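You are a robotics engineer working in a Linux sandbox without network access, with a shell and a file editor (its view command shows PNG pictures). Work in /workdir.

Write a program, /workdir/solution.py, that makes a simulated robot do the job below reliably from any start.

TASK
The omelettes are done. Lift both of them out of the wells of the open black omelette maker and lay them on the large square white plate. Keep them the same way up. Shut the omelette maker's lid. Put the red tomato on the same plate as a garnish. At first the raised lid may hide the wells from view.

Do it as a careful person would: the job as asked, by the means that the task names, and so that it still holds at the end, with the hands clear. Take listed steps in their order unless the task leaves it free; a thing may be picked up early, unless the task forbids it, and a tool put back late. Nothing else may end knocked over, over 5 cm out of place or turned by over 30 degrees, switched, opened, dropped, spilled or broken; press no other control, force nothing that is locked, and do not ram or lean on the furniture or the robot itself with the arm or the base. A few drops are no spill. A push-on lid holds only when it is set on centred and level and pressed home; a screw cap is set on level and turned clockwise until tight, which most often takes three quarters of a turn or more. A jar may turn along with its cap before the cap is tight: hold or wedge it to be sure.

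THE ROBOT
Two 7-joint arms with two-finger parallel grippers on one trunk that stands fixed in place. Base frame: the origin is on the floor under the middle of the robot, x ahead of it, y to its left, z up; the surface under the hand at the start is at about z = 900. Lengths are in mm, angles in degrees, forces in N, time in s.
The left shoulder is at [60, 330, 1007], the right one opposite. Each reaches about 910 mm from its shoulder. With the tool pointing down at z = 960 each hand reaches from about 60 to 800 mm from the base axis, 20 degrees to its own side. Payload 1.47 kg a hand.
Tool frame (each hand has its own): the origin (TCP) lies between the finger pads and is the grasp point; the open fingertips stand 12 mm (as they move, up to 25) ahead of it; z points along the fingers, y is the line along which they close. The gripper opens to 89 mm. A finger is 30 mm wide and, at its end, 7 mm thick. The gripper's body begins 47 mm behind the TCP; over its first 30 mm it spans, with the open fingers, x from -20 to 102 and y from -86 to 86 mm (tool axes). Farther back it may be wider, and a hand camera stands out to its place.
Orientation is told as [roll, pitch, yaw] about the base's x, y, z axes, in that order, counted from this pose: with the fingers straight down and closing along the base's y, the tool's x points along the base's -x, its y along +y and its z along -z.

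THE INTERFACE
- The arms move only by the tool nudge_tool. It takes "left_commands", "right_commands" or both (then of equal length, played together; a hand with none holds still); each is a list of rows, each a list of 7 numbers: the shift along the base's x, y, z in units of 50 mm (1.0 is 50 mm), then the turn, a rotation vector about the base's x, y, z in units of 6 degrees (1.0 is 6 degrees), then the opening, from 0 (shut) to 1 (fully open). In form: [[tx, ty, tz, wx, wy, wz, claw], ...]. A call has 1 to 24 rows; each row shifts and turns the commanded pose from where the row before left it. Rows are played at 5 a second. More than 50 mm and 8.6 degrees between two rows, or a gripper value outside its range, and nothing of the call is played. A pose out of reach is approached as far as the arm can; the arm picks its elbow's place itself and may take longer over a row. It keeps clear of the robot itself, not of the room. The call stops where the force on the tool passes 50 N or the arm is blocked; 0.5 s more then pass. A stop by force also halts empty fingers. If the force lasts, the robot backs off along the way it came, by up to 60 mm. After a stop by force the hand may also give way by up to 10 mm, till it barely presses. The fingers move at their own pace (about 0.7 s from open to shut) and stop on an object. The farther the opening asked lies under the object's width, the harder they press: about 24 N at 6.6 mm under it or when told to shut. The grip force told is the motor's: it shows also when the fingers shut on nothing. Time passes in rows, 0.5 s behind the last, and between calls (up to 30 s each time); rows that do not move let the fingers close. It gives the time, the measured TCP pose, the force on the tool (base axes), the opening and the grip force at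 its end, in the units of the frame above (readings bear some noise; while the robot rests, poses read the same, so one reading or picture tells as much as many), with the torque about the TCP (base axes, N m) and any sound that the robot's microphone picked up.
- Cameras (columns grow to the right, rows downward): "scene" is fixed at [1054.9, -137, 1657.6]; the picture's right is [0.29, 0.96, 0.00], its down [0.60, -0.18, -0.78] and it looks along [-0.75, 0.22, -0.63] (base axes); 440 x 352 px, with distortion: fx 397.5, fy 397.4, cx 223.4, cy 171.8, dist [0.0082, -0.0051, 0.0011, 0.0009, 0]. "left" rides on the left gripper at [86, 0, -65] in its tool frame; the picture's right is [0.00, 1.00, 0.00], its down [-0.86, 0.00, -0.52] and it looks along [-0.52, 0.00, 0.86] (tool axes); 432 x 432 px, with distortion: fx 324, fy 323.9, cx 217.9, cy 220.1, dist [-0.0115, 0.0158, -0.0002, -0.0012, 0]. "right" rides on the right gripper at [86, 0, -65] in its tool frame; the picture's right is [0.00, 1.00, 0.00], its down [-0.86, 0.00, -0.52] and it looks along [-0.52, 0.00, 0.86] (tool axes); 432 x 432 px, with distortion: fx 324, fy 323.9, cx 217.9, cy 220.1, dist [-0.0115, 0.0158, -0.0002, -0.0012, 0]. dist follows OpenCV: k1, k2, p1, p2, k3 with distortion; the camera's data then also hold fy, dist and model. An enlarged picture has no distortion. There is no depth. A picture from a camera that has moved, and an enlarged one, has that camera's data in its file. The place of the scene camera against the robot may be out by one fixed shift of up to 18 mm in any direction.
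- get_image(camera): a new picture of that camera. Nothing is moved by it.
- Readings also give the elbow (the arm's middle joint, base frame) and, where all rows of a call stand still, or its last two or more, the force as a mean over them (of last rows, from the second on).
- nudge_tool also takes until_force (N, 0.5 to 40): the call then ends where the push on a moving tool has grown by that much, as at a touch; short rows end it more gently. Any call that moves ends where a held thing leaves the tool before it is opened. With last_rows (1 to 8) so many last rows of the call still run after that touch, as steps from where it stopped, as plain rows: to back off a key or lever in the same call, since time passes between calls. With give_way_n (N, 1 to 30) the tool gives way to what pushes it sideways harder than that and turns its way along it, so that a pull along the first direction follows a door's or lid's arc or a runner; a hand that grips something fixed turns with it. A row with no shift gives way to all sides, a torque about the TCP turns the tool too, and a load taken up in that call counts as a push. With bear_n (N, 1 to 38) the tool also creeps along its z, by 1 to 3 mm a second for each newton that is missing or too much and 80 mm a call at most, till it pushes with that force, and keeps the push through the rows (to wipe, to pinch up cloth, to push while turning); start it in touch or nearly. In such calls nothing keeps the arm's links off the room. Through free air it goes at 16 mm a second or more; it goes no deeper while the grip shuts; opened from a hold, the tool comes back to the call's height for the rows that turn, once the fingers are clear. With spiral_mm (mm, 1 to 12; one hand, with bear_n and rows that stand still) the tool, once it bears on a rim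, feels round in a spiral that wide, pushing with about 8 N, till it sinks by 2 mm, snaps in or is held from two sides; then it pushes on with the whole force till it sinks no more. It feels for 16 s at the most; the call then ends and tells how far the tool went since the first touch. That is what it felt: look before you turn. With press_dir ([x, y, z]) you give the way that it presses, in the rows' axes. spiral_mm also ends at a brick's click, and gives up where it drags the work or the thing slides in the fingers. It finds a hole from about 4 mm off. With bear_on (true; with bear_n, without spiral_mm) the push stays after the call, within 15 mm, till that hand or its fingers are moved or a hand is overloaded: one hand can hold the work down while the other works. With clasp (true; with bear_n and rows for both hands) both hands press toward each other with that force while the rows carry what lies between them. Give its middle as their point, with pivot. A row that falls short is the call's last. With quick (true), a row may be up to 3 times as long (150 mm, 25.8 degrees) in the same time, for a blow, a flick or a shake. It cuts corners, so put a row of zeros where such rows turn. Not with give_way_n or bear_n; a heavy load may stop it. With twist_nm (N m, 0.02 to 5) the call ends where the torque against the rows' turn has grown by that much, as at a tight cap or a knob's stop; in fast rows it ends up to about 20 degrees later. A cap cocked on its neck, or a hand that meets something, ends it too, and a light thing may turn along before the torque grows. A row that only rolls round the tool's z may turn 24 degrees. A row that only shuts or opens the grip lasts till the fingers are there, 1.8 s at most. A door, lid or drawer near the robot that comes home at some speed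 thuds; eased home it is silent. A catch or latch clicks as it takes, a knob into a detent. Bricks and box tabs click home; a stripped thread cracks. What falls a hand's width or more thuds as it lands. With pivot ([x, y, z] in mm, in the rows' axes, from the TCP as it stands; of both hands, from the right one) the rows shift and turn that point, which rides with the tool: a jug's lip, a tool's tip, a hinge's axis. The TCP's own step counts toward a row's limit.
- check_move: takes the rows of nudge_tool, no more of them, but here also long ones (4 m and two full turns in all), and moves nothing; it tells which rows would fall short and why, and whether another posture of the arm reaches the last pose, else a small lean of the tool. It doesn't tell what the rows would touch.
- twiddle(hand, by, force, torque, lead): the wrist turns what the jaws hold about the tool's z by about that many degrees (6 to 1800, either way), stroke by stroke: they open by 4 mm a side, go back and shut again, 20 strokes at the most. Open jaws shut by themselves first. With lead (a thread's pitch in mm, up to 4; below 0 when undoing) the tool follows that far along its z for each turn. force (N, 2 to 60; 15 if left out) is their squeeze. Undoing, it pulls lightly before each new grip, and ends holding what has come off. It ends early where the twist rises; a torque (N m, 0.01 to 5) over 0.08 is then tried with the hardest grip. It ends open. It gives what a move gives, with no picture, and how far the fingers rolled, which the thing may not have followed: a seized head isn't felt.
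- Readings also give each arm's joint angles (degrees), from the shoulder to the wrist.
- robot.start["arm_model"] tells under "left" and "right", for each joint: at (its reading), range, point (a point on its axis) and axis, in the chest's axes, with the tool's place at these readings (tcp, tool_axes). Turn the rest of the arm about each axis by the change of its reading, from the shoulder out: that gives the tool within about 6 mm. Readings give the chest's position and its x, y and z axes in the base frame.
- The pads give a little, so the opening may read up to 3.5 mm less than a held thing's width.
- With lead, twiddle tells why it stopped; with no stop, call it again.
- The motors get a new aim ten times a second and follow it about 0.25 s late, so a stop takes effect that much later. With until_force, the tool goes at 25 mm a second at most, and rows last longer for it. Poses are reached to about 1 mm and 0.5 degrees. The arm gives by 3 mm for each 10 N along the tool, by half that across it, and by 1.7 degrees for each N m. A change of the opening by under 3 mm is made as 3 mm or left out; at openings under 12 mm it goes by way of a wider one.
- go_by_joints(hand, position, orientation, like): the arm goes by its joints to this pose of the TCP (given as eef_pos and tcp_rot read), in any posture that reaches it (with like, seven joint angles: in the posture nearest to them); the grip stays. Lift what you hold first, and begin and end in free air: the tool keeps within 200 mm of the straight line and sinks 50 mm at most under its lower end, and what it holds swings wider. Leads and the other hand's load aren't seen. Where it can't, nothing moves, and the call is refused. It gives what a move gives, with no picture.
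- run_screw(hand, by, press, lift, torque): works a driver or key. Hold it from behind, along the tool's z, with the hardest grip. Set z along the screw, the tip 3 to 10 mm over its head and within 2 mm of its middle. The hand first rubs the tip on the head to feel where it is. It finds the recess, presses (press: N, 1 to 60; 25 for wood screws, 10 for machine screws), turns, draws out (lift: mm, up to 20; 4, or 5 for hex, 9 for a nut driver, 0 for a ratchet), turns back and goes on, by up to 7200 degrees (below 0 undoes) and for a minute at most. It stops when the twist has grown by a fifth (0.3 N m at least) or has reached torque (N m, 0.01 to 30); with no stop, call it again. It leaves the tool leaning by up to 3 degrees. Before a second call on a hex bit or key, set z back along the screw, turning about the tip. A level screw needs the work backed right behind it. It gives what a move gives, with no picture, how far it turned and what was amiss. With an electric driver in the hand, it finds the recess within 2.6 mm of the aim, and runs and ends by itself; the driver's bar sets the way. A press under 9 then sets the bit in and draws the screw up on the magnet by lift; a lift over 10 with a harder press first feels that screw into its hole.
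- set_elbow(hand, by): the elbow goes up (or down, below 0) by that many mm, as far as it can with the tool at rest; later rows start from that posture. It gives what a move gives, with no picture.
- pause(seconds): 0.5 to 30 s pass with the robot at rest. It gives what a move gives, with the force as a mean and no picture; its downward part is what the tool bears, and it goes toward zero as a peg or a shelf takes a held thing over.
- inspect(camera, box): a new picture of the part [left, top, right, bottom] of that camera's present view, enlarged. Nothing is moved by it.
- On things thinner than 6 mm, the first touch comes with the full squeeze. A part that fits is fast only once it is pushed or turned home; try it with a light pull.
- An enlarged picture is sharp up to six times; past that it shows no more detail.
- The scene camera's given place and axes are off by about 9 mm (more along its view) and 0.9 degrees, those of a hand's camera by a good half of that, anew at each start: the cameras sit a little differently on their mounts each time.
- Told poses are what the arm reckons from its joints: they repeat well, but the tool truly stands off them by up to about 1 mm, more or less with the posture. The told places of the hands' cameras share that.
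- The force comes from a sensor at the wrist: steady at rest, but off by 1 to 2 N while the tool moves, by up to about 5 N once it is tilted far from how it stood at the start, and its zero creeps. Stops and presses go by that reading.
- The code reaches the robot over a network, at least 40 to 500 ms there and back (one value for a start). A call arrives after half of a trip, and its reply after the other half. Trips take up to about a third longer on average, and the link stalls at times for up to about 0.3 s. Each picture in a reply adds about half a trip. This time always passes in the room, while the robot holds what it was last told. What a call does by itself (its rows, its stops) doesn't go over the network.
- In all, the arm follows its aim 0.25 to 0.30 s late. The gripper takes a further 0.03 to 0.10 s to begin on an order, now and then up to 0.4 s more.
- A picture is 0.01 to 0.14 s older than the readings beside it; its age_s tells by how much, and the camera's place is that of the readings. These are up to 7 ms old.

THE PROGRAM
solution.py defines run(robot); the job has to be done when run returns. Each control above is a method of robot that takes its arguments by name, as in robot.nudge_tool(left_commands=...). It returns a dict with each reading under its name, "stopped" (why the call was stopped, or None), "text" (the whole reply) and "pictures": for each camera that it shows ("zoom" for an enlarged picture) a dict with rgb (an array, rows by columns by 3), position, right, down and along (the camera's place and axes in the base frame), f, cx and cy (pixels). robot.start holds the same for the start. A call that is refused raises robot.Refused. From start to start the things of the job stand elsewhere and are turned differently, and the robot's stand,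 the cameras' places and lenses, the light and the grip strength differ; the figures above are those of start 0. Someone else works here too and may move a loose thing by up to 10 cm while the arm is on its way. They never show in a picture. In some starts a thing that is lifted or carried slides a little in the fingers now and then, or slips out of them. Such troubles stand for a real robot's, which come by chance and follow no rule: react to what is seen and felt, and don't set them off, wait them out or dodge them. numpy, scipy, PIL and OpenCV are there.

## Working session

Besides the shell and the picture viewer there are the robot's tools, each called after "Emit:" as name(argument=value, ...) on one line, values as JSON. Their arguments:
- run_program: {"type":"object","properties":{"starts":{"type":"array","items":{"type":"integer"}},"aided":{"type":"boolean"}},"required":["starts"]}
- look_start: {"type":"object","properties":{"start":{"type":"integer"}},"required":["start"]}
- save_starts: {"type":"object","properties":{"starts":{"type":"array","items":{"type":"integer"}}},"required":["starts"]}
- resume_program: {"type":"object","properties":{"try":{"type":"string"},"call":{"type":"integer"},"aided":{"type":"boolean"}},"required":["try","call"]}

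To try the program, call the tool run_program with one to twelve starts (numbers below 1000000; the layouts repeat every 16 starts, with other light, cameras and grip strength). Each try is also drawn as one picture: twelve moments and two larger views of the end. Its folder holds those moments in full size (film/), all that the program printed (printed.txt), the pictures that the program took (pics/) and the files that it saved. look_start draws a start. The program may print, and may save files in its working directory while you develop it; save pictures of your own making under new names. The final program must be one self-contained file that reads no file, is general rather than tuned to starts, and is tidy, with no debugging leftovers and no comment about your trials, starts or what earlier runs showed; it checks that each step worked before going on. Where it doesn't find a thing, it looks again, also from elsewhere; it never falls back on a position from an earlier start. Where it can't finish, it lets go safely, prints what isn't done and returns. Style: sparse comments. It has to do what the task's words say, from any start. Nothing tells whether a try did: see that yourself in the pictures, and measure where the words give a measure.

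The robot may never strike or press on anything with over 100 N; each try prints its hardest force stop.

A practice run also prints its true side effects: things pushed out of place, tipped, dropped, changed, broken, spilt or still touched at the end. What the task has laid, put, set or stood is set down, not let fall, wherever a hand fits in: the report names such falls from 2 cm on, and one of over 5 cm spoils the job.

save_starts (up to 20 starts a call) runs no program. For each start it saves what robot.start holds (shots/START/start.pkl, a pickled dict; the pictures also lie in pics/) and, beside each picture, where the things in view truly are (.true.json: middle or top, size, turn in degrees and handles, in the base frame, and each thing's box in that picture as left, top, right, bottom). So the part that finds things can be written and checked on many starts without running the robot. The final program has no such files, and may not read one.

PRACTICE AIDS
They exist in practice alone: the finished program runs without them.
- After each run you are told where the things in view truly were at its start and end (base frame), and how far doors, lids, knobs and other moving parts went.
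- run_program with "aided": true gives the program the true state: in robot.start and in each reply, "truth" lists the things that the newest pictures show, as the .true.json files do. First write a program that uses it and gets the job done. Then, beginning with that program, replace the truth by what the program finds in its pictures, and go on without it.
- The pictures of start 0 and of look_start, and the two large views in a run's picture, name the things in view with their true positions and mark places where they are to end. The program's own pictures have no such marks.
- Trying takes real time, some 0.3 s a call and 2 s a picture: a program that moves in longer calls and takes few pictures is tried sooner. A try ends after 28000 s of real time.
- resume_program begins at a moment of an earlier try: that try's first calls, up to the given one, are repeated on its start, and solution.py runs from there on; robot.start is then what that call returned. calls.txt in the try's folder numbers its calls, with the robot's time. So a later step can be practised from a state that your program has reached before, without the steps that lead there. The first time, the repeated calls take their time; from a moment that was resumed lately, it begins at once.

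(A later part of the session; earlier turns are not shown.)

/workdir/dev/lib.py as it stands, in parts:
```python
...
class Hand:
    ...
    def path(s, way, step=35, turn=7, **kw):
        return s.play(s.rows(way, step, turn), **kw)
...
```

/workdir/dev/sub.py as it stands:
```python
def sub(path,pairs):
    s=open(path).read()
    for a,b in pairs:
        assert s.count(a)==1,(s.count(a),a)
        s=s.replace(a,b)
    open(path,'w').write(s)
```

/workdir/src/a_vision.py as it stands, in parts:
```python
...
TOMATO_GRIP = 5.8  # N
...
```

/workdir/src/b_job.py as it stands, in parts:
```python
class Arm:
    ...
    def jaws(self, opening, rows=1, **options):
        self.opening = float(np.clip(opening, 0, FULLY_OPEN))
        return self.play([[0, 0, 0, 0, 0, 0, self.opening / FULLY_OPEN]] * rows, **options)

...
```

```bash
cd /workdir && ls && ls dev src && cat src/b_job.py
```

```text
__pycache__
dev
pics
runs
shots
solution.py
src
src_backup_019
start0
dev:
aided.py
build.sh
e1.py
e10.py
e2.py
e3.py
e4.py
e5.py
e6.py
e7.py
e8.py
e9.py
exp_lid.py
geo.py
inj.sh
inject.py
lib.py
log.py
mat.py
mk.sh
replay.py
sheet.py
sheet_left.png
sheet_right.png
sheet_scene.png
show.py
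stats.py
sub.py
t1.py
t2.py
t3.py
t4.py
t5.py
t6.py
t7.py
t8.py
t9.py
u1.py
u2.py
u3.py
u4.py
u5.py
u6.py
v.png
zs.py

src:
a_vision.py
b_job.py
z_debug.py


class Arm:
    """One arm with its gripper and its camera."""

    def __init__(self, job, side):
        self.job, self.side, self.sign = job, side, 1 if side == 'left' else -1
        self.opening = FULLY_OPEN
        self.shoulder = np.add(job.state['chest position'], job.state['arm_model'][side]['point'][0])
        picture = job.state['pictures'][side]
        told = View(picture)
        self.told_mount = self.mount = self.R.T @ (told.position - self.p), self.R.T @ told.axes
        self.backdrop = 1.0
        self.first_view = self.view(picture)

    def reading(self, name):
        return np.array(self.job.state[f'{self.side}_{name}'], float)

    p = property(lambda self: self.reading('eef_pos'))
    R = property(lambda self: Rotation.from_euler('xyz', self.reading('tcp_rot'), degrees=True).as_matrix() @ TOOL_DOWN)
    width = property(lambda self: float(self.reading('width')))
    grip = property(lambda self: float(self.reading('grip_force')))
    force = property(lambda self: self.reading('wrist_force'))
    tip = property(lambda self: self.p + self.R[:, 2] * tip_ahead(self.width))

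    def view(self, picture):
        """The picture as taken from the present pose. With the jaws open it also tells how the camera sits."""
        if self.width > FULLY_OPEN - 1:
            own = View(picture, *self.told_mount)
            self.backdrop = np.maximum(self.backdrop, against_fingers(own))
            self.mount = find_mount(own, self.backdrop) or self.mount
        return View(picture, self.p + self.R @ self.mount[0], self.R @ self.mount[1])

    def look(self):
        return self.view(self.job.robot.get_image(camera=self.side)['pictures'][self.side])

    def wrist_room(self, p, yaw):
        """How far this yaw is from the end of the wrist's turn, where the camera faces the shoulder."""
        x, y, _ = p - self.shoulder
        return (self.sign * (yaw - math.degrees(math.atan2(y, x))) + 60) % 360 - 60

    def unwind(self):
        if self.reading('joint angles')[6] > 60:
            self.travel(*[(self.p, turn(UP, -self.sign * angle) @ self.R) for angle in (90, 180, 270)])

    def pose(self, p, yaw, roll=0):
        """The fingers down at this yaw, as far as the wrist's turn and the arm's reach allow."""
        yaw += self.sign * max(-5 - self.wrist_room(p, yaw), 0)
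        R = turn((1, 0, 0), roll) @ pointing_down(yaw)
        for lean in range(46):
            leaning = turn(np.cross(p - self.shoulder, UP), lean) @ R
            wrist = p - 247 * leaning[:, 2] - self.shoulder
            along = wrist @ leaning[:, 2]
            if math.hypot(along, math.sqrt(wrist @ wrist - along ** 2) - 76) <= 632:
                break
        return p, leaning

    def play(self, rows, **options):
        """Plays the rows and tells why they were stopped, if they were."""
        for first in range(0, len(rows), 24):
            commands = {self.side + '_commands': np.array(rows[first:first + 24], float).tolist()}
            self.job.state = self.job.robot.nudge_tool(**commands, **options)
            if self.job.state['stopped']:
                return self.job.state['stopped']
        return None

    def move(self, *way, step=35, start=None, **options):
        (p, R), rows = start or (self.p, self.R), []
        for q, Q in way:
            spin = Rotation.from_matrix(Q @ R.T).as_rotvec(degrees=True)
            count = max(1, math.ceil(max(np.linalg.norm(q - p) / step, np.linalg.norm(spin) / min(7, step / 2))))
            rows += [[*((q - p) / count / 50), *(spin / count / 6), self.opening / FULLY_OPEN]] * count
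            p, R = q, Q
        return self.play(rows, **options)

    def travel(self, *way, **options):
        """A move through free air, which has to arrive."""
        stopped = self.move(*way, **options)
        if stopped and 'left the tool' in stopped:
            stopped = self.move(*way, **options)
        if stopped or np.linalg.norm(self.p - way[-1][0]) > 25:
            raise Failed(f'the {self.side} arm did not get through ({stopped or "out of reach"})')

    def shift(self, by, **options):
        return self.move((self.p + by, self.R), **options)

    def jaws(self, opening, rows=1, **options):
        self.opening = float(np.clip(opening, 0, FULLY_OPEN))
        return self.play([[0, 0, 0, 0, 0, 0, self.opening / FULLY_OPEN]] * rows, **options)

    def lower(self, pose, force, slack):
        """Goes down to a touch; goes on where that comes more than the slack above the pose and does not last."""
        for _ in range(3):
            before = self.force[2]
            stopped = self.move(pose, step=3, until_force=force)
            if not stopped or self.p[2] - pose[0][2] < slack or self.force[2] - before > force:
                return

    def let_go(self):
        """Sets down whatever the fingers hold, and lifts them clear."""
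        if self.grip > 0.8:
            self.move((at(self.p, min(self.p[2], TABLE + 27)), self.R), step=4, until_force=4)
        self.jaws(self.width + 20)
        self.move((at(self.p, max(self.p[2], TABLE + 190)), self.R), step=5, until_force=8)


class Job:
    def __init__(self, robot):
        self.robot, self.state = robot, robot.start
        self.left, self.right = Arm(self, 'left'), Arm(self, 'right')
        self.maker = self.plate = None
        self.egg = np.zeros((0, 2))
        self.served = []

    def by_maker(self, u, v, height, yaw):
        """A pose of the left hand, given in the maker's frame."""
        return self.left.pose(self.maker.point(u, v, TABLE + height), self.maker.yaw + yaw)

    def locate_lid(self):
        """Looks at the raised lid from behind and updates the maker's frame; False if it is not seen."""
        self.left.opening = FULLY_OPEN
        for u, v in ((-190, 0), (-190, 0), (-230, -50), (-210, 60)):
            self.left.travel(self.by_maker(u, v, 360, 0))
            found = find_lid(self.left.look(), self.maker)
            if found:
                moved, self.maker = apart(found.origin, self.maker.origin), found
                if moved < 15:
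                    return True
        return False

    def find_things(self):
        left, right = self.left, self.right
        left.unwind()
        right.unwind()
        self.plate = find_plate(right.first_view)
        for x, y in ((310, -90), (310, -230), (400, -150), (380, -330)):
            if self.plate is None:
                right.travel(right.pose(np.array([x, y, TABLE + 360]), 0))
                self.plate = find_plate(right.look())
        if self.plate is None:
            raise Failed('the square plate was not found')
        self.watch_plate()

        self.maker = find_lid(left.first_view)
        for x, y in ((290, 220), (250, 120), (340, 300), (380, 160)):
            if self.maker is None:
                left.travel(left.pose(np.array([x, y, TABLE + 380]), 0))
                self.maker = find_lid(left.look())
        if self.maker is None or not self.locate_lid():
            raise Failed('the open omelette maker was not found')

    def watch_plate(self):
        """With the right hand's camera, updates the plate's place and the egg on it."""
        for x, y in ((-190, -190), (-190, -190), (-150, -130), (-110, -230)):
            pose = self.right.pose(at(self.plate + (x, y, 0), TABLE + 360), -5, roll=15)
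            if np.linalg.norm(pose[0] - self.right.p) > 25:
                self.right.opening = FULLY_OPEN
                self.right.travel(pose)
            view = self.right.look()
            found = find_plate(view, self.plate)
            if found is not None:
                self.plate, self.egg = found, egg_on_plate(view, found)
                return view
        raise Failed('the square plate is no longer seen')

    def over_maker(self, p):
        u, v = self.maker.local(p)
        return -10 < u < 220 and abs(v) < 112

    def in_well(self, p):
        u, v = self.maker.local(p)
        return math.hypot(u - WELL[0], abs(v) - WELL[1]) < 18

    def omelette_height(self, p):
        """The height of an omelette's middle if it lies here."""
        if self.over_maker(p):
            return HINGE_Z + (-3 if self.in_well(p) else 9)
        out = apart(p, self.plate)
        return PLATE_FLOOR_Z + 11 + np.interp(out, (55, 110), (0, 14)) if out < 125 else TABLE + 14

    def beside_lid(self):
        """Where the left hand passes between the wells and the plate."""
        return self.by_maker(75, -150, 140, 180)

    def hover(self, p, yaw, height):
        """Brings the left hand over this place, by way of the lid's side if need be."""
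        way = [self.beside_lid()] if self.over_maker(p) != self.over_maker(self.left.p) else []
        u, v = self.maker.local(p)
        if abs(v) < 200 and u < 60:
            p = self.maker.point(60, v, 0)
        self.left.travel(*way, self.left.pose(at(p, TABLE + height), yaw))

    def see_omelette(self, view, near):
        """The omelette nearest this place that is not served yet, or None."""
        for _ in range(2):
            found = [o for o in find_omelettes(view, at(near, self.omelette_height(near)))
                     if all(apart(o.centre - self.plate, spot) > 25 for spot in self.served)]
            if not found:
                return None
            near = found[0].centre
        return found[0]

    def sight_omelette(self, near, yaw):
        """Finds an omelette at or round this place, and measures it again with the hand lined up over it."""
        maker = self.maker
        for u, v, height in ((0, 0, HOVER), (0, 0, 180), (50, -60, 190), (50, 60, 190), (0, -110, 190)):
            self.hover(near + u * maker.u + v * maker.v, yaw, height)
            for look in range(3):
                found = self.see_omelette(self.left.look(), near)
                if found is None:
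                    break
                near, last_yaw, yaw = found.centre, yaw, (found.axis - maker.yaw - 90) % 180 + maker.yaw + 90
                lined_up = height == HOVER and apart(near, self.left.p) < 12 and abs(yaw - last_yaw) < 10
                if lined_up or look == 2:
                    return near, yaw
                height = HOVER
                self.hover(near, yaw, height)
        raise Failed('an omelette was not found')

    def take_omelette(self, centre, yaw):
        """Slides the fingertips down the well's walls while they close, then lifts; False if nothing is held."""
        left, in_well = self.left, self.in_well(centre)
        left.opening = 56 if in_well else 68
        above = left.pose(at(centre, centre[2] + 11 + tip_ahead(left.opening)), yaw)
        left.travel(left.pose(at(centre, above[0][2] + 25), yaw))
        if left.move(above, step=5, until_force=6):
            left.shift(30 * UP)
            return False
        opening = left.opening
        while opening >= 28 or opening >= 20 and left.grip < 3.3:
            left.jaws(opening, 5, bear_n=7 if in_well else 3)
            opening -= 4 if opening > 28 else 3
        left.move((at(left.p, max(left.p[2] + 36, PLATE_RIM_Z + 48)), left.R), step=8)
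        return self.holds_omelette()

    def holds_omelette(self):
        """Tightens a slackening grip, and tells whether it holds."""
        if 0.7 < self.left.grip < 2 and self.left.opening > 18:
            self.left.jaws(self.left.opening - 3)
        return self.left.grip > 0.9

    def lay_omelette(self, side, yaw):
        """Carries the held omelette low to a free spot on the plate and sets it down."""
        left = self.left
        offset, end_yaw = free_spot(self.egg, np.array([18, 36 * side]), 180 - 20 * side, 32, 21, 75)
        carry_z, ahead = PLATE_RIM_Z + 22 + tip_ahead(left.width), tip_ahead(left.width)
        if self.over_maker(left.p):
            u = max(self.maker.local(left.p)[0], WELL[0])
            left.move(left.pose(self.maker.point(u, -135, left.p[2]), yaw), step=25)
        for _ in range(3):
            if not self.holds_omelette():
                return
            left.move(left.pose(at(self.plate + offset, carry_z), end_yaw), step=25)
            before, found = self.plate, find_plate(self.right.look(), self.plate, needed=0.62)
            self.plate = before if found is None else found
            if apart(self.plate, before) < 8:
                break
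        if self.holds_omelette():
            left.lower(left.pose(at(self.plate + offset, PLATE_FLOOR_Z + ahead), end_yaw), 1.2, 5)

    def serve_omelette(self, side):
        left = self.left
        near, yaw = self.maker.point(WELL[0], side * WELL[1], 0), self.maker.yaw + 180 - 35 * side
        egg_before = self.egg
        for _ in range(6):
            left.opening = 68
            near, yaw = self.sight_omelette(near, yaw)
            if self.take_omelette(near, yaw):
                self.lay_omelette(side, yaw)
            near, yaw = left.tip, math.degrees(math.atan2(-left.R[0, 1], left.R[1, 1])) % 360
            left.jaws(left.width + 12)
            left.opening = 52
            left.shift(7 * UP)
            left.travel(left.pose(at(left.p, TABLE + HOVER), yaw))
            left.travel(self.beside_lid())
            self.watch_plate()
            if len(self.egg) - len(egg_before) > 2800 and np.linalg.norm(self.egg, axis=1).max() < 113:
                self.served.append(self.egg.mean(0))
                return
        raise Failed('an omelette did not stay on the plate')

    def serve_omelettes(self):
        left = self.left
        left.travel(self.by_maker(-150, -30, 340, 90))
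        left.look()
        left.travel(self.by_maker(-70, -30, 315, 180), self.by_maker(30, -20, 305, 180))
        left.look()
        left.travel(self.by_maker(65, -10, 240, 180), self.by_maker(68, 0, 160, 180), step=5, until_force=8)
        for side in (-1, 1):
            self.serve_omelette(side)
        left.travel(self.by_maker(-100, -230, 230, 143), self.by_maker(-190, -120, 340, 83))

    def at_handle(self, angle, lean, depth):
        """The pose that pinches the handle's band at this angle of the lid, with the fingers leaning outward."""
        maker = self.maker
        band = turn(maker.v, -angle) @ (BAND[0] * maker.u + BAND[1] * UP)
        R = turn(maker.v, -lean) @ pointing_down(maker.yaw + 90)
        return maker.point(0, 0, HINGE_Z) + band + R[:, 2] * (depth - tip_ahead(26)), R

    def lower_lid(self):
        """Takes the lid by its handle, since it would slam, and leads it down. Gives the angle it was held to."""
        left, maker, held_to = self.left, self.maker, LID_OPEN
        left.opening = 50
        left.travel((maker.point(-150, 0, TABLE + 335), self.at_handle(LID_OPEN, 25, 0)[1]),
                    self.at_handle(LID_OPEN, LEAN_OPEN, -35))
        last = self.at_handle(LID_OPEN, LEAN_OPEN, PINCH_DEPTH)
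        if not left.move(last, step=5, until_force=6):
            left.jaws(0)
            slack, idle = np.zeros(3), left.force
            for angle in (90, 80, 70, 60, 50, 40, 30, 20, 12, 6):
                p, R = self.at_handle(angle, np.interp(angle, (12, 40), (LEAN_SHUT, LEAN_OPEN)), PINCH_DEPTH)
                if left.width > 15:
                    left.move((p + slack, R), step=12, start=last)
                if left.width <= 15:
                    break
                last, held_to = (p + slack, R), angle
                outward = turn(maker.v, -angle) @ maker.u
                slack = slack + 0.4 * outward * np.clip((left.force - idle) @ outward, -10, 10)
            else:
                self.maker = Frame(*maker.point((left.p - p) @ maker.u, 0, 0)[:2], maker.yaw)
                left.shift(-30 * UP, step=2, until_force=4)
                for opening in np.arange(left.width + 3, 44, 3):
                    left.jaws(opening)
        left.shift(-60 * left.R[:, 2])
        return held_to

    def lid_rests_shut(self):
        """Feels for the handle's top, where it is with the lid shut."""
        left = self.left
        left.opening = 0
        above, R = self.at_handle(0, LEAN_SHUT, -45)
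        if left.p[2] > TABLE + 200:
            left.travel(self.by_maker(110, 0, 290, 90))
        left.travel((above, R))
        stopped = left.move(self.at_handle(0, LEAN_SHUT, 8), step=3, until_force=5)
        height = left.tip[2] - HINGE_Z
        left.travel((above, R))
        return 'force' in (stopped or '') and height < 22

    def shut_lid(self):
        left = self.left
        for _ in range(3):
            if not self.locate_lid():
                raise Failed('the raised lid is no longer seen')
            if self.lower_lid() < LID_BALANCE:
                break
            left.travel((at(left.p, TABLE + 340), left.R))
        else:
            raise Failed('the lid could not be taken by its handle')
        if not self.lid_rests_shut():
            raise Failed('the lid did not come to rest shut')
        left.opening = FULLY_OPEN
        left.travel(self.by_maker(20, 0, 230, 45), self.by_maker(-170, 60, 340, 0))

    def tomato_height(self, p):
        return (PLATE_FLOOR_Z - 1 if apart(p, self.plate) < 115 else TABLE) + TOMATO_RADIUS

    def see_tomato(self, view):
        found = find_tomato(view, TABLE + TOMATO_RADIUS)
        if found is not None and apart(found, self.plate) < 115:
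            return find_tomato(view, self.tomato_height(found))
        return found

    def search_tomato(self):
        """Finds the tomato from the plate's lookout, or else from above the table to the right of the plate."""
        right = self.right
        found = self.see_tomato(self.watch_plate())
        for x, y in ((-20, -300), (100, -220), (-120, -420), (60, -450), (0, -60)):
            if found is None:
                right.travel(right.pose(at(self.plate + (x, y, 0), TABLE + 330), -25))
                found = self.see_tomato(right.look())
        if found is None:
            raise Failed('the tomato was not found')
        return found

    def take_tomato(self, tomato, choice):
        """Grips the tomato from above. Gives the height at which its way to the plate is free, or None."""
        right, views = self.right, []
        for offset, height, yaw in (((-50, 0, 0), 300, -25), ((0, 0, 0), 250, -100)):
            right.travel(right.pose(at(tomato + offset, TABLE + height), yaw))
            views.append(right.look())
            found = self.see_tomato(views[-1])
            if found is None or apart(found, tomato) > 25:
                return None
            tomato = found
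        clutter = Clutter(views, tomato)
        yaws = [yaw for yaw in range(-15, -256, -15) if right.wrist_room(tomato, yaw) > 20]
        yaw = sorted(yaws, key=lambda a: clutter.crowding(tomato + 7 * UP, a, self.plate) + abs(a + 90) / 1200)[choice]
        right.travel(right.pose(at(tomato, TABLE + 215), yaw))
        for height in (105, 62):
            if right.move(right.pose(tomato + height * UP, yaw), step=5, until_force=5):
                return None
            found = self.see_tomato(right.look())
            if found is None or apart(found, tomato) > 15:
                return None
            tomato = found
        if right.move(right.pose(tomato + 55 * UP, yaw), right.pose(tomato + 7 * UP, yaw), step=5, until_force=4):
            return None
        if not self.close_on_tomato():
            return None
        lane = [at(p + 35 * heading(a), TABLE + 60) for p in np.linspace(tomato, self.plate, 20)
                for a in range(0, 360, 60) if apart(p, self.plate) > 150 and apart(p, tomato) > 60]
        return TABLE + (165 if lane and clutter.share(np.array(lane)) > 0.15 else 86)

    def close_on_tomato(self):
        """Closes to a touch, then grips afresh with a set force, since the jaws make no small steps."""
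        right = self.right
        for opening in range(76, 57, -3):
            right.jaws(opening)
            if right.grip > 1:
                missing = TOMATO_GRIP - right.grip
                right.jaws(opening + 4)
                right.jaws(opening - missing / 1.75)
                return right.grip > 3
        return False

    def lay_tomato(self, carry_z):
        right = self.right
        offset, yaw = free_spot(self.egg, np.array([-42, 0]), -90, 0, 24, 50)
        right.move((at(right.p, carry_z), right.R), step=12)
        for _ in range(3):
            if right.grip < 1.5:
                return
            goal = self.plate + offset
            halfway = Rotation.from_matrix([right.R, pointing_down(yaw)]).mean().as_matrix()
            right.move((at((right.p + goal) / 2, right.p[2]), halfway), right.pose(at(goal, right.p[2]), yaw), step=25)
            before, found = self.plate, find_plate(self.left.look(), self.plate, needed=0.62)
            self.plate = before if found is None or apart(found, before) < 12 else found
            if self.plate is before:
                break
        if right.grip > 1.5:
            right.move(right.pose(at(goal, TABLE + 75), yaw), step=12)
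            right.lower(right.pose(at(goal, PLATE_FLOOR_Z + 25), yaw), 2, 18)

    def garnish(self):
        right = self.right
        for attempt in range(8):
            tomato = self.search_tomato()
            if apart(tomato, self.plate) < 75:
                return
            carry_z = self.take_tomato(tomato, attempt // 2)
            if carry_z:
                self.lay_tomato(carry_z)
            right.jaws(80 if carry_z else FULLY_OPEN)
            right.travel((at(right.p, max(right.p[2], TABLE + 215)), right.R))
            right.travel(right.pose(at(right.p, TABLE + 270), -120))
        raise Failed('the tomato did not stay on the plate')


def run(robot):
    job = Job(robot)
    steps = [('finding the plate and the omelette maker', job.find_things),
             ('laying both omelettes on the plate', job.serve_omelettes),
             ('shutting the lid', job.shut_lid),
             ('putting the tomato on the plate', job.garnish)]
    for done, (_, step) in enumerate(steps):
        try:
            step()
        except (Failed, robot.Refused) as trouble:
            print(f'Stopped: {trouble}. Not done: {"; ".join(name for name, _ in steps[done:])}.')
            job.left.let_go()
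            job.right.let_go()
            return
    print('Both omelettes and the tomato are on the plate, and the lid is shut.')
```

```bash
cd /workdir && python dev/log.py 31:62 88 108
```

```text
88 150.6 r travel<take_tomato [ 372.  -208.3 1114.8] [   0.    0. -120.] F [ 0.3  0.1 -0.1] w 88.8 g 0.1  
89 154.4 r take_tomato<garnish [ 372.7 -208.5 1038.3] [   0.    0. -120.] F [ 0.2  0.4 -0.1] w 88.8 g 0.0  
90 get_image {'camera': 'right'} ['take_tomato']
91 157.3 r take_tomato<garnish [ 371.6 -208.8  994.9] [   0.    0. -120.] F [0.2 0.  0. ] w 88.8 g 0.0  
92 get_image {'camera': 'right'} ['take_tomato']
93 160.8 r take_tomato<garnish [ 371.2 -208.1  940. ] [   0.   -0. -120.] F [ 0.2  0.2 -0.1] w 88.8 g 0.2  
94 161.8 r jaws<close_on_tomato [ 371.2 -208.1  939.8] [   0.   -1. -120.] F [ 0.   0.3 -0.1] w 75.9 g 0.1  
95 163.2 r jaws<close_on_tomato [ 371.2 -208.1  939.8] [   0.   -1. -120.] F [ 0.1  0.1 -0.2] w 72.9 g 0.1  
96 164.6 r jaws<close_on_tomato [ 371.2 -208.1  939.8] [   0.   -1. -120.] F [0.1 0.  0.1] w 70.0 g 0.2  
97 165.4 r jaws<close_on_tomato [ 371.3 -208.1  940. ] [   0.   -0. -120.] F [0.4 0.1 0.3] w 67.3 g 0.8  
98 167.0 r jaws<close_on_tomato [ 371.1 -208.   940.7] [   0.   -1. -120.] F [0.2 0.1 0.8] w 64.7 g 6.7  
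99 167.9 r jaws<close_on_tomato [ 371.1 -208.   940.6] [   0.   -1. -120.] F [ 0.   0.1 -0.1] w 67.7 g 0.1  
100 169.8 r jaws<close_on_tomato [ 371.2 -207.8  941.5] [   0.   -0. -120.] F [-1.   0.1  4.4] w 62.0 g 20.1  
101 171.2 r lay_tomato<garnish [ 370.8 -208.   984.4] [   0.   -0. -120.] F [ 0.2 -0.1 -2. ] w 65.3 g 5.0  
102 173.5 r lay_tomato<garnish [405.2 -34.5 985. ] [  0.   0. -90.] F [-0.1  0.3 -2. ] w 65.3 g 5.0  
103 get_image {'camera': 'left'} ['lay_tomato']
104 174.8 r lay_tomato<garnish [405.4 -34.8 975.2] [  0.   0. -90.] F [ 0.   0.2 -1.9] w 65.3 g 4.5  
105 177.6 r lower<lay_tomato [405.  -35.  949.8] [  0.   0. -90.] F [-0.2  0.  -0.4] w 65.3 g 5.0 and): the force on the tool change 
106 178.7 r jaws<garnish [405.2 -34.9 949.7] [  0.   0. -90.] F [0.  0.1 0. ] w 80.5 g 0.0  
107 180.3 r travel<garnish [ 405.8  -35.8 1114.7] [ -0.   0. -90.] F [ 0.1  0.2 -0.3] w 80.5 g 0.2  
108 182.0 r travel<garnish [ 405.5  -35.5 1170.8] [  -0.    0. -120.] F [ 0.1  0.1 -0.2] w 80.5 g 0.1  
```

```bash
cd /workdir && cat dev/stats.py && ls runs && python dev/stats.py 19 20 31 && grep -n "def take_tomato" -A40 src_backup_019/b_job.py | tail -22
```

```text
import sys,glob,pickle,numpy as np
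np.set_printoptions(precision=1,suppress=True,linewidth=200)
for r in sys.argv[1:]:
  for d in sorted(glob.glob(f'/workdir/runs/{int(r):03d}_start*')):
    try: L=pickle.load(open(d+'/log.pkl','rb'))
    except Exception: continue
    tg=[e[2]['right_grip_force'] for e in L if e[0]=='nudge_tool' and 'tomato' in e[3] and 'right_commands' in e[1]]
    og=[e[2]['left_grip_force'] for e in L if e[0]=='nudge_tool' and 'omelette' in e[3] and 'left_commands' in e[1]]
    ol=[e[2]['left_grip_force'] for e in L if e[0]=='nudge_tool' and 'lay_omelette' in e[3] and 'left_commands' in e[1]]
    print(d[-12:], 'tomato max',max(tg or [0]),'om max',max(og or [0]),'carry',ol)
002_start0
003_start0
004_start0
005_start0
006_start0
007_start0
008_start0
009_start0
010_start0
011_start0
012_start0
013_start0
014_start0
015_start7
016_start1
016_start11
016_start2
016_start3
016_start4
016_start5
018_start32
018_start43
019_start38
019_start40
019_start41
019_start42
019_start43
019_start44
020_start45
020_start46
020_start47
020_start48
020_start49
020_start50
020_start51
020_start52
020_start53
020_start54
021_start48
022_start48
023_start48
024_start48
025_start48
026_start48
027_start45
027_start48
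028_start46
028_start47
028_start49
028_start50
028_start51
028_start52
029_start45
029_start46
029_start49
030_start45
030_start46
030_start53
030_start54
031_start55
031_start56
031_start57
031_start58
031_start59
031_start60
031_start61
031_start62
031_start63
031_start64
031_start65
031_start66
/019_start38 tomato max 5.6 om max 5.2 carry [3.1, 3.1, 3.2, 3.8, 4.3, 3.8]
/019_start40 tomato max 6.5 om max 4.4 carry [3.6, 3.4, 3.2, 1.9, 3.6, 3.6, 2.4]
/019_start41 tomato max 8.4 om max 3.9 carry [3.1, 3.2, 2.7, 2.7, 2.5, 2.5]
/019_start42 tomato max 8.2 om max 4.0 carry [3.0, 3.6, 2.9, 2.7, 3.1, 3.1]
/019_start43 tomato max 5.8 om max 4.1 carry [3.2, 3.2, 3.1, 2.6, 2.4, 3.0]
/019_start44 tomato max 5.7 om max 4.4 carry [2.6, 2.5, 2.4, 2.8, 3.7, 3.0]
/020_start45 tomato max 5.0 om max 3.7 carry [3.0, 2.0, 2.7, 3.2, 3.4, 2.9, 2.8]
/020_start46 tomato max 6.7 om max 4.1 carry [3.0, 2.9, 2.9, 2.4, 2.6, 2.8, 2.2]
/020_start47 tomato max 5.6 om max 4.3 carry [3.1, 3.0, 3.1, 3.0, 3.0, 2.3]
/020_start48 tomato max 8.7 om max 4.0 carry [3.0, 3.3, 3.3, 3.5, 3.2, 3.3]
/020_start49 tomato max 3.9 om max 4.0 carry [3.2, 3.3, 3.3, 2.5, 2.2, 2.5]
/020_start50 tomato max 6.5 om max 4.7 carry [3.2, 3.3, 2.9, 3.2, 2.4, 2.7]
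/020_start51 tomato max 6.4 om max 4.2 carry [2.9, 2.5, 2.9, 2.8, 2.6, 3.1]
/020_start52 tomato max 4.6 om max 4.4 carry [2.8, 3.1, 3.2, 3.5, 3.9, 3.3]
/020_start53 tomato max 5.5 om max 3.7 carry [2.5, 3.0, 3.5, 2.7, 2.5, 2.5]
/020_start54 tomato max 5.3 om max 3.6 carry [2.9, 3.2, 2.7, 2.5, 1.9, 3.6, 3.0]
/031_start55 tomato max 5.5 om max 4.0 carry [2.7, 2.5, 2.5, 3.3, 2.8, 2.6, 2.8]
/031_start56 tomato max 4.9 om max 3.9 carry [2.7, 2.4, 2.4, 2.5, 3.8, 3.7, 3.5]
/031_start57 tomato max 6.1 om max 4.7 carry [4.3, 3.7, 3.1, 2.7, 3.4, 3.3, 3.3]
/031_start58 tomato max 5.8 om max 4.1 carry [2.9, 3.0, 3.7, 2.9, 3.1, 2.6]
/031_start59 tomato max 5.3 om max 4.8 carry [3.2, 2.7, 2.5, 2.5, 3.0, 3.8, 4.1, 3.5]
/031_start60 tomato max 4.6 om max 4.2 carry [3.8, 3.8, 4.2, 2.4, 2.6, 2.9]
/031_start61 tomato max 4.3 om max 3.6 carry [2.8, 2.9, 3.4, 2.5, 2.4, 2.4, 2.3]
/031_start62 tomato max 20.1 om max 4.0 carry [2.6, 2.9, 3.4, 2.8, 2.5, 2.6]
/031_start63 tomato max 4.2 om max 3.9 carry [2.2, 3.1, 2.9, 2.2, 2.5, 2.4]
/031_start64 tomato max 6.1 om max 4.4 carry [3.4, 4.4, 3.6, 3.3, 2.9, 3.4]
/031_start65 tomato max 6.1 om max 3.6 carry [2.9, 2.9, 3.2, 2.3, 2.9, 3.4]
/031_start66 tomato max 4.5 om max 5.1 carry [3.1, 3.0, 3.5, 2.9, 2.9, 2.4]
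383-                return None
384-            tomato = found
385-        if right.move(right.pose(tomato + 55 * UP, yaw), right.pose(tomato + 7 * UP, yaw), step=5, until_force=4):
386-            return None
387-        for opening in range(76, 57, -3):
388-            right.jaws(opening)
389-            if right.grip > 3.5:
390-                way = np.linspace(tomato, self.plate, 20)
391-                lane = [at(p + 35 * heading(a), TABLE + 60) for p in way for a in range(0, 360, 60)
392-                        if apart(p, self.plate) > 150 and apart(p, tomato) > 60]
393-                return TABLE + (165 if lane and clutter.share(np.array(lane)) > 0.15 else 86)
394-        return None
395-
396-    def lay_tomato(self, carry_z):
397-        right = self.right
398-        offset, yaw = free_spot(self.egg, np.array([-42, 0]), -90, 0, 24, 50)
399-        right.move((at(right.p, carry_z), right.R), step=12)
400-        for _ in range(3):
401-            if right.grip < 1.5:
402-                return
403-            goal = self.plate + offset
404-            halfway = Rotation.from_matrix([right.R, pointing_down(yaw)]).mean().as_matrix()
```

```bash
cd /workdir && cat src/a_vision.py && cat dev/build.sh && cat src/z_debug.py
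```

```text
"""Serve two omelettes from an omelette maker on a square plate, shut the lid and add a tomato.

The left hand moves the omelettes and the lid; the right hand watches the plate and moves the tomato.
Lengths are in mm and angles in degrees. Places on the maker are given from its hinge: u toward the
handle, v to the left.
"""
import itertools
import math
from collections import namedtuple

import cv2
import numpy as np
from scipy.spatial import cKDTree
from scipy.spatial.transform import Rotation

UP = np.array([0.0, 0.0, 1.0])
TOOL_DOWN = np.diag([-1.0, 1.0, -1.0])
FULLY_OPEN = 89.0

TABLE = 900.0
HINGE_Z = TABLE + 54
LID_OPEN = 99.0
LID_BALANCE = 75.0  # below this angle the lid's own weight shuts it
BAND = (204.0, 8.0)  # the handle's outer band: along the lid and above it
PINCH_DEPTH = 12.0  # how far the fingertips reach past the band's middle
LEAN_OPEN, LEAN_SHUT = 55.0, 20.0  # the fingers' outward lean on the handle
WELL = (71.0, 51.0)  # a well's middle: u and |v|
HOVER = 125.0  # the height from which an omelette is measured
PLATE_RIM_Z = TABLE + 26
PLATE_FLOOR_Z = TABLE + 10
TOMATO_RADIUS = 33.5
TOMATO_GRIP = 5.8  # N

Omelette = namedtuple('Omelette', 'centre axis')


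class Failed(Exception):
    """A step that could not be done."""


def unit(a):
    return a / np.linalg.norm(a, axis=-1, keepdims=True)


def turn(axis, degrees):
    return Rotation.from_rotvec(np.multiply.outer(np.radians(degrees), unit(np.asarray(axis, float)))).as_matrix()


def heading(degrees):
    a = np.radians(degrees)
    return np.stack([np.cos(a), np.sin(a), np.zeros_like(a)], -1)


def at(p, z):
    return np.array([p[0], p[1], z], float)


def apart(p, q):
    return math.hypot(p[0] - q[0], p[1] - q[1])


def pointing_down(yaw):
    return turn(UP, yaw) @ TOOL_DOWN


def tip_ahead(width):
    """How far the fingertips stand ahead of the TCP at this opening."""
    return math.sqrt(55 ** 2 - (width / 2 - 9) ** 2) - 30


def blur(layer, sigma):
    return cv2.GaussianBlur(layer, (0, 0), sigma)


def disc(size):
    return cv2.getStructuringElement(cv2.MORPH_ELLIPSE, (size, size))


class Frame:
    """A thing's place on the table."""

    def __init__(self, x, y, yaw):
        self.origin, self.yaw = np.array([x, y, 0.0]), yaw
        self.u, self.v = heading(yaw), heading(yaw + 90)

    def point(self, u, v, z):
        return self.origin + u * self.u + v * self.v + z * UP

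    def local(self, p):
        return (p - self.origin) @ self.u, (p - self.origin) @ self.v


class View:
    """An undistorted picture with its camera's place and axes (right, down, along)."""

    def __init__(self, picture, position=None, axes=None):
        self.position = np.array(picture['position'], float) if position is None else position
        self.axes = np.array([picture[k] for k in ('right', 'down', 'along')], float).T if axes is None else axes
        self.focal = np.array([picture['f'], picture.get('fy', picture['f'])])
        self.middle = np.array([picture['cx'], picture['cy']])
        rgb = np.asarray(picture['rgb'], np.float32)
        K = np.array([[self.focal[0], 0, self.middle[0]], [0, self.focal[1], self.middle[1]], [0, 0, 1]])
        dist = np.array(picture.get('dist', np.zeros(5)), float)
        maps = cv2.initUndistortRectifyMap(K, dist, None, K, rgb.shape[1::-1], cv2.CV_32FC1)
        self.rgb = cv2.remap(rgb, *maps, cv2.INTER_LINEAR, borderMode=cv2.BORDER_REPLICATE)

    def pixels(self, points):
        c = (points - self.position) @ self.axes
        return c[..., :2] / np.maximum(c[..., 2:], 1.0) * self.focal + self.middle

    def ray(self, pixel):
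        return unit(self.axes @ np.append((pixel - self.middle) / self.focal, 1.0))

    def on_level(self, pixel, z):
        ray = self.ray(pixel)
        return self.position + ray * (z - self.position[2]) / ray[2]

    def sample(self, layer, points):
        """The layer's values at a 2-D array of points; NaN outside the picture."""
        return cv2.remap(layer, self.pixels(points).astype(np.float32), None, cv2.INTER_LINEAR,
                         borderValue=(math.nan,) * 3)


def on_table(poses):
    return turn(UP, poses[:, 2]), np.c_[poses[:, :2], np.zeros(len(poses))]


def fit_outline(view, layer, outline, contrast, guess, span, step, gaps, place=on_table):
    """The pose, coarse to fine, at which the layer is higher just inside an outline than outside.

    The outline is a pair of points and outward normals. Also gives the share of it that agrees.
    """
    points, normals = outline
    best, span, step = (np.array(a, float) for a in (guess, span, step))
    for gap in gaps:
        ticks = [np.linspace(-s, s, 2 * round(s / d) + 1) for s, d in zip(span, step)]
        poses = best + np.array(list(itertools.product(*ticks)))
        R, t = place(best[None])
        pixel_size = np.linalg.norm(R[0] @ points.mean(0) + t[0] - view.position) / view.focal[0]
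        smooth = blur(layer, float(np.clip(0.4 * gap / pixel_size, 0.6, 5)))
        scores = []
        for some in np.array_split(poses, len(poses) // 4000 + 1):
            R, t = place(some)
            inner, outer = (view.sample(smooth, (points + g * normals) @ R.transpose(0, 2, 1) + t[:, None])
                            for g in (-gap, gap))
            scores.append(np.nan_to_num(np.tanh((inner - outer) / contrast)).mean(1))
        scores = np.concatenate(scores)
        best, span, step = poses[scores.argmax()], 1.5 * step, step / 2
    return best, scores.max()


def finger_outline(width):
    y, z = width / 2, tip_ahead(width)
    edges = [((15, y + 7.6, z - 14), (15, y + 7.6, z - 2), (0, 1, 0)),
             ((15, y + 6, z), (15, y + 3, z), (0, 0, 1.4)),
             ((10, y, z - 0.4), (-10, y, z - 0.4), (0, -1, 0)),
             ((-13.8, y, z - 4), (-13.8, y, z - 24), (0, -1.4, 0))]
    points = np.vstack([np.linspace(a, b, 10) for a, b, _ in edges])
    normals = np.repeat([n for _, _, n in edges], 10, axis=0)
    return tuple(np.vstack([a, a * [1, -1, 1]]) for a in (points, normals))


def against_fingers(view):
    """Brightness as a multiple of the open fingers' own, one of which fills the picture's lower corner."""
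    grey = view.rgb.max(-1)
    return np.clip(grey / max(float(np.median(grey[-30:, :40])), 10.0), 1, 3)


def find_mount(view, backdrop):
    """A hand camera's true place and axes in the tool frame, from where the fingers cover the backdrop; or None."""
    position, axes = view.position, view.axes

    def place(errors):
        R = turn(axes[:, 2], errors[:, 3])
        return R, position - np.einsum('kij,kj->ki', R, position + errors[:, :3])

    error, score = fit_outline(view, -backdrop, finger_outline(FULLY_OPEN), 1.5, np.zeros(4),
                               (16, 16, 18, 0), (2, 2, 2, 1), (2.5, 1.2, 0.7, 0.5, 0.4, 0.4), place)
    return (position + error[:3], turn(axes[:, 2], -error[3]) @ axes) if score > 0.3 else None


def lid_outline():
    """The raised lid's edge in the maker's frame: half an ellipse on straight sides."""
    a = np.radians(np.linspace(0, 180, 40))
    side = np.linspace(40, 120, 9)
    flat = np.vstack([np.c_[130 + 87 * np.sin(a), 107 * np.cos(a)], [(u, v) for v in (107, -107) for u in side]])
    out = np.vstack([unit(np.c_[107 * np.sin(a), 87 * np.cos(a)]), [[0, 1]] * 9, [[0, -1]] * 9])
    R = turn((0, 1, 0), -LID_OPEN)
    return np.c_[flat, np.full(len(flat), BAND[1])] @ R.T + HINGE_Z * UP, np.c_[out, np.zeros(len(out))] @ R.T


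def find_lid(view, near=None):
    """The maker's frame, from its raised lid, or None."""
    darkness = -np.log(np.clip(view.rgb.max(-1), 40, 140))
    guess, span = ((520, 180, 0), (200, 220, 40)) if near is None else ((*near.origin[:2], near.yaw), (120, 120, 24))
    pose, score = fit_outline(view, darkness, lid_outline(), 0.6, guess, span, (8, 10, 8), (12, 6, 3, 2, 1.5, 1.5))
    return Frame(*pose) if score > 0.4 else None


def plate_rim(angles):
    """The rim's distance from the plate's middle: four arcs, with the corners rounded."""
    off = np.radians(np.subtract.outer(angles, 90 * np.arange(4)))
    arcs = np.sqrt(240 ** 2 - (116 * np.sin(off)) ** 2) - 116 * np.cos(off)
    return (arcs ** -40).sum(-1) ** (-1 / 40)


def find_plate(view, near=None, needed=0.75):
    """The square plate's middle, or None."""
    angles = np.arange(0.0, 360.0, 5.0)
    outline = heading(angles) * plate_rim(angles)[:, None] + PLATE_RIM_Z * UP, heading(angles)
    whiteness = np.log(view.rgb.min(-1) + 40)
    guess, span = ((500, -50, 0), (240, 400, 45)) if near is None else ((*near[:2], 0), (120, 120, 45))
    pose, score = fit_outline(view, whiteness, outline, 0.04, guess, span, (8, 8, 15), (8, 5, 3, 2.5))
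    return at(pose, 0) if score > needed else None


def redness(rgb):
    r, g, b = rgb.transpose(2, 0, 1)
    return (r - g - np.abs(g - b) / 2) / (r + 30)


def warmth(rgb):
    r, g, b = rgb.transpose(2, 0, 1)
    return np.where(r > g, r - b, 0) / (r + 40)


def opened(mask, size):
    return cv2.morphologyEx(mask.astype(np.uint8), cv2.MORPH_OPEN, disc(size))


def find_tomato(view, z):
    """The middle of a red ball of the tomato's size at this height, or None."""
    red = redness(blur(view.rgb, 0.8))
    _, _, stats, middles = cv2.connectedComponentsWithStats(opened(red > 0.3, 5))
    best, best_score = None, 0.55
    for area, pixel in zip(stats[1:, cv2.CC_STAT_AREA], middles[1:]):
        centre, ray = view.on_level(pixel, z), view.ray(pixel)
        whole = math.pi * (TOMATO_RADIUS * view.focal[0] / np.linalg.norm(centre - view.position)) ** 2
        if area < 0.25 * whole or ray[2] > -0.3:
            continue
        ring = turn(ray, np.arange(0.0, 360.0, 7.5)) @ unit(np.cross(ray, view.axes[:, 0]))
        pose, score = fit_outline(view, red, (TOMATO_RADIUS * ring + z * UP, ring), 0.2, (*centre[:2], 0),
                                  (24, 24, 0), (3, 3, 1), (6, 4, 3, 3))
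        if score > best_score:
            best, best_score = at(pose, z), score
    return best


def top_view(view, centre, reach):
    """The picture laid flat round this point at one pixel a millimetre, and each pixel's place."""
    ticks = np.arange(-reach, reach + 1.0)
    places = centre + np.stack([*np.meshgrid(ticks, ticks), np.zeros((len(ticks),) * 2)], -1)
    return np.nan_to_num(view.sample(blur(view.rgb, 0.8), places)), places


def find_omelettes(view, near):
    """The whole omelettes round this point and at its height, nearest first: brighter or warmer than their ground."""
    rgb, places = top_view(view, near, 190)
    glow, warm, red = 2 * rgb[..., 0] - rgb[..., 2], warmth(rgb), redness(rgb)
    seen = cv2.erode(rgb.any(-1).astype(np.uint8), disc(7), borderValue=0) > 0
    masks = [glow > level for level in (170, 210, 250)]
    masks += [(blur(warm, 1.5) > level) & (glow > 100) for level in np.arange(0.2, 0.6, 0.05)]
    masks += [blur(glow, 3) > level for level in range(230, 340, 15)]
    found = []
    for mask in masks:
        for contour in cv2.findContours(opened(mask, 3), cv2.RETR_LIST, cv2.CHAIN_APPROX_NONE)[0]:
            area = cv2.contourArea(contour)
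            if not 2600 < area < 6400 or area < 0.85 * cv2.contourArea(cv2.convexHull(contour)):
                continue
            inside = cv2.drawContours(np.zeros(mask.shape, np.uint8), [contour], 0, 1, -1) > 0
            centre = places[inside].mean(0)
            spread, axes = np.linalg.eigh(np.cov(places[inside][:, :2].T))
            width, length = 4 * np.sqrt(spread)
            shaped = 30 < width < 70 and 85 < length < 135 and seen[inside].all()
            coloured = np.median(warm[inside]) > 0.25 and np.median(red[inside]) < 0.3
            if shaped and coloured and all(apart(centre, o.centre) > 25 for o in found):
                found.append(Omelette(centre, math.degrees(math.atan2(axes[1, 1], axes[0, 1]))))
    return sorted(found, key=lambda o: apart(o.centre, near))


def egg_on_plate(view, plate):
    """Every square millimetre of omelette on the plate, as an offset from the plate's middle."""
    rgb, places = top_view(view, at(plate, PLATE_RIM_Z - 2), 115)
    offsets = (places - plate)[..., :2]
    within = np.linalg.norm(offsets, axis=-1) < 115
    warm = warmth(rgb)
    tomato = cv2.dilate(opened(redness(rgb) > 0.3, 15), disc(11)) > 0
    egg = cv2.morphologyEx(opened(warm > np.percentile(warm[within], 35) + 0.17, 3), cv2.MORPH_CLOSE, disc(7))
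    return offsets[opened((egg > 0) & within & ~tomato, 7) > 0]


def free_spot(egg, wish, yaw, half_length, radius, limit):
    """The offset and yaw nearest the wished ones at which a thing lies on the plate clear of the egg."""
    ticks = np.arange(-120.0, 121.0, 6.0)
    taken = cKDTree(np.vstack([egg, [[1e3, 1e3]]]))
    spots = wish + np.array(list(itertools.product(ticks, ticks)))
    options = []
    for change in (0, -20, 20, -40, 40):
        spines = spots[:, None] + np.linspace(-half_length, half_length, 5)[:, None] * heading(yaw + change)[:2]
        clearance = taken.query(spines)[0].min(1) - radius
        beyond = np.maximum(np.linalg.norm(spines, axis=-1).max(1) - limit, 0)
        cost = np.linalg.norm(spots - wish, axis=1) + abs(change) / 2 + 8 * np.maximum(4 - clearance, 0) + 20 * beyond
        options.append((cost.min(), at(spots[cost.argmin()], 0), yaw + change))
    return min(options, key=lambda option: option[0])[1:]


class Clutter:
    """Where things may stand round the tomato: the places that no view shows as bare table."""

    def __init__(self, views, tomato):
        self.maps = []
        for view in views:
            shade = np.log(blur(view.rgb, 1.0) + 40)
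            edges = np.hypot(*np.gradient(shade, axis=(0, 1))).max(-1) > 0.025
            radius = (TOMATO_RADIUS + 8) * view.focal[0] / np.linalg.norm(tomato - view.position)
            hidden = cv2.circle(np.zeros(edges.shape, np.uint8), view.pixels(tomato).astype(int).tolist(),
                                int(radius), 1, -1) > 0
            busy = blur(cv2.morphologyEx((edges & ~hidden).astype(np.float32), cv2.MORPH_CLOSE, disc(21)), 4)
            self.maps.append((view, np.where(hidden, np.float32('nan'), busy)))

    def share(self, points):
        seen = [view.sample(busy, points[None])[0] for view, busy in self.maps]
        return float(np.nan_to_num(np.fmin.reduce(seen), nan=0.3).mean())

    def crowding(self, tcp, yaw, plate):
        """How much is in the way of the open hand, with the fingers down at this place and yaw."""
        fingers = [(x, s * y, z) for x in (-18, 0, 18) for s in (-1, 1) for y, z in ((48, 12), (58, 10), (66, -20))]
        body = [(x, y, z) for x in (-20, 20, 60, 100) for y in (-86, -43, 0, 43, 86) for z in (-47, -90)]
        fingers, body = (tcp + np.array(part) @ pointing_down(yaw).T for part in (fingers, body))
        on_rim = np.mean([p[2] < PLATE_RIM_Z + 8 and apart(p, plate) < 140 for p in fingers])
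        return self.share(fingers) + self.share(body) + on_rim
#!/bin/bash
cd /workdir
if [ "$1" = final ]; then cat src/a_vision.py src/b_job.py > solution.py; else cat src/a_vision.py src/b_job.py $1 src/z_debug.py > solution.py; fi
python -m py_compile solution.py


import pickle as _pk, sys as _sys, traceback as _tb
_run = run
class _Rec:
    def __init__(s, robot):
        s._r, s.start, s.Refused, s.log = robot, robot.start, robot.Refused, [('start', {}, robot.start, '')]
    def __getattr__(s, name):
        def f(**kw):
            who = '<'.join(fr.name for fr in _tb.extract_stack()[-2::-1] if fr.name not in ('play', 'move', 'run', '<module>', '_run'))
            r = getattr(s._r, name)(**kw)
            s.log.append((name, kw, r, '<'.join(who.split('<')[:3])))
            if r.get('stopped') and ('until_force' not in kw or 'left the tool' in r['stopped']): print(len(s.log) - 1, who.split('<')[:2], r['stopped'][:90])
            if 'heard' in r.get('text', ''): print(len(s.log) - 1, who.split('<')[:2], 'heard', r['text'].split('heard')[1][:20].strip())
            return r
        return f
def run(robot):
    rec = _Rec(robot)
    try: _run(rec)
    finally: _pk.dump(rec.log, open('log.pkl', 'wb'))
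```

```bash
cd /workdir && python - <<'EOF'
import sys
sys.path.insert(0,'dev')
from sub import sub
sub('src/b_job.py', [('''        """Closes to a touch, then grips afresh with a set force, since the jaws make no small steps."""
        right = self.right
        for opening in range(76, 57, -3):
            right.jaws(opening)
            if right.grip > 1:
                missing = TOMATO_GRIP - right.grip
                right.jaws(opening + 4)
                right.jaws(opening - missing / 1.75)
                return right.grip > 3
        return False
''', '''        """Closes in the jaws' smallest steps until the grip bears; False if nothing is between them."""
        for opening in range(76, 57, -3):
            self.right.jaws(opening)
            if self.right.grip > TOMATO_GRIP:
                return True
        return False
''')])
sub('src/a_vision.py', [('TOMATO_GRIP = 5.8  # N', 'TOMATO_GRIP = 3.5  # N')])
EOF
dev/build.sh && python -m pyflakes src/a_vision.py 2>&1 | head; awk 'length>120' src/*.py | head
```

```text
python3.13: No module named pyflakes
            who = '<'.join(fr.name for fr in _tb.extract_stack()[-2::-1] if fr.name not in ('play', 'move', 'run', '<module>', '_run'))
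            if r.get('stopped') and ('until_force' not in kw or 'left the tool' in r['stopped']): print(len(s.log) - 1, who.split('<')[:2], r['stopped'][:90])
            if 'heard' in r.get('text', ''): print(len(s.log) - 1, who.split('<')[:2], 'heard', r['text'].split('heard')[1][:20].strip())
```

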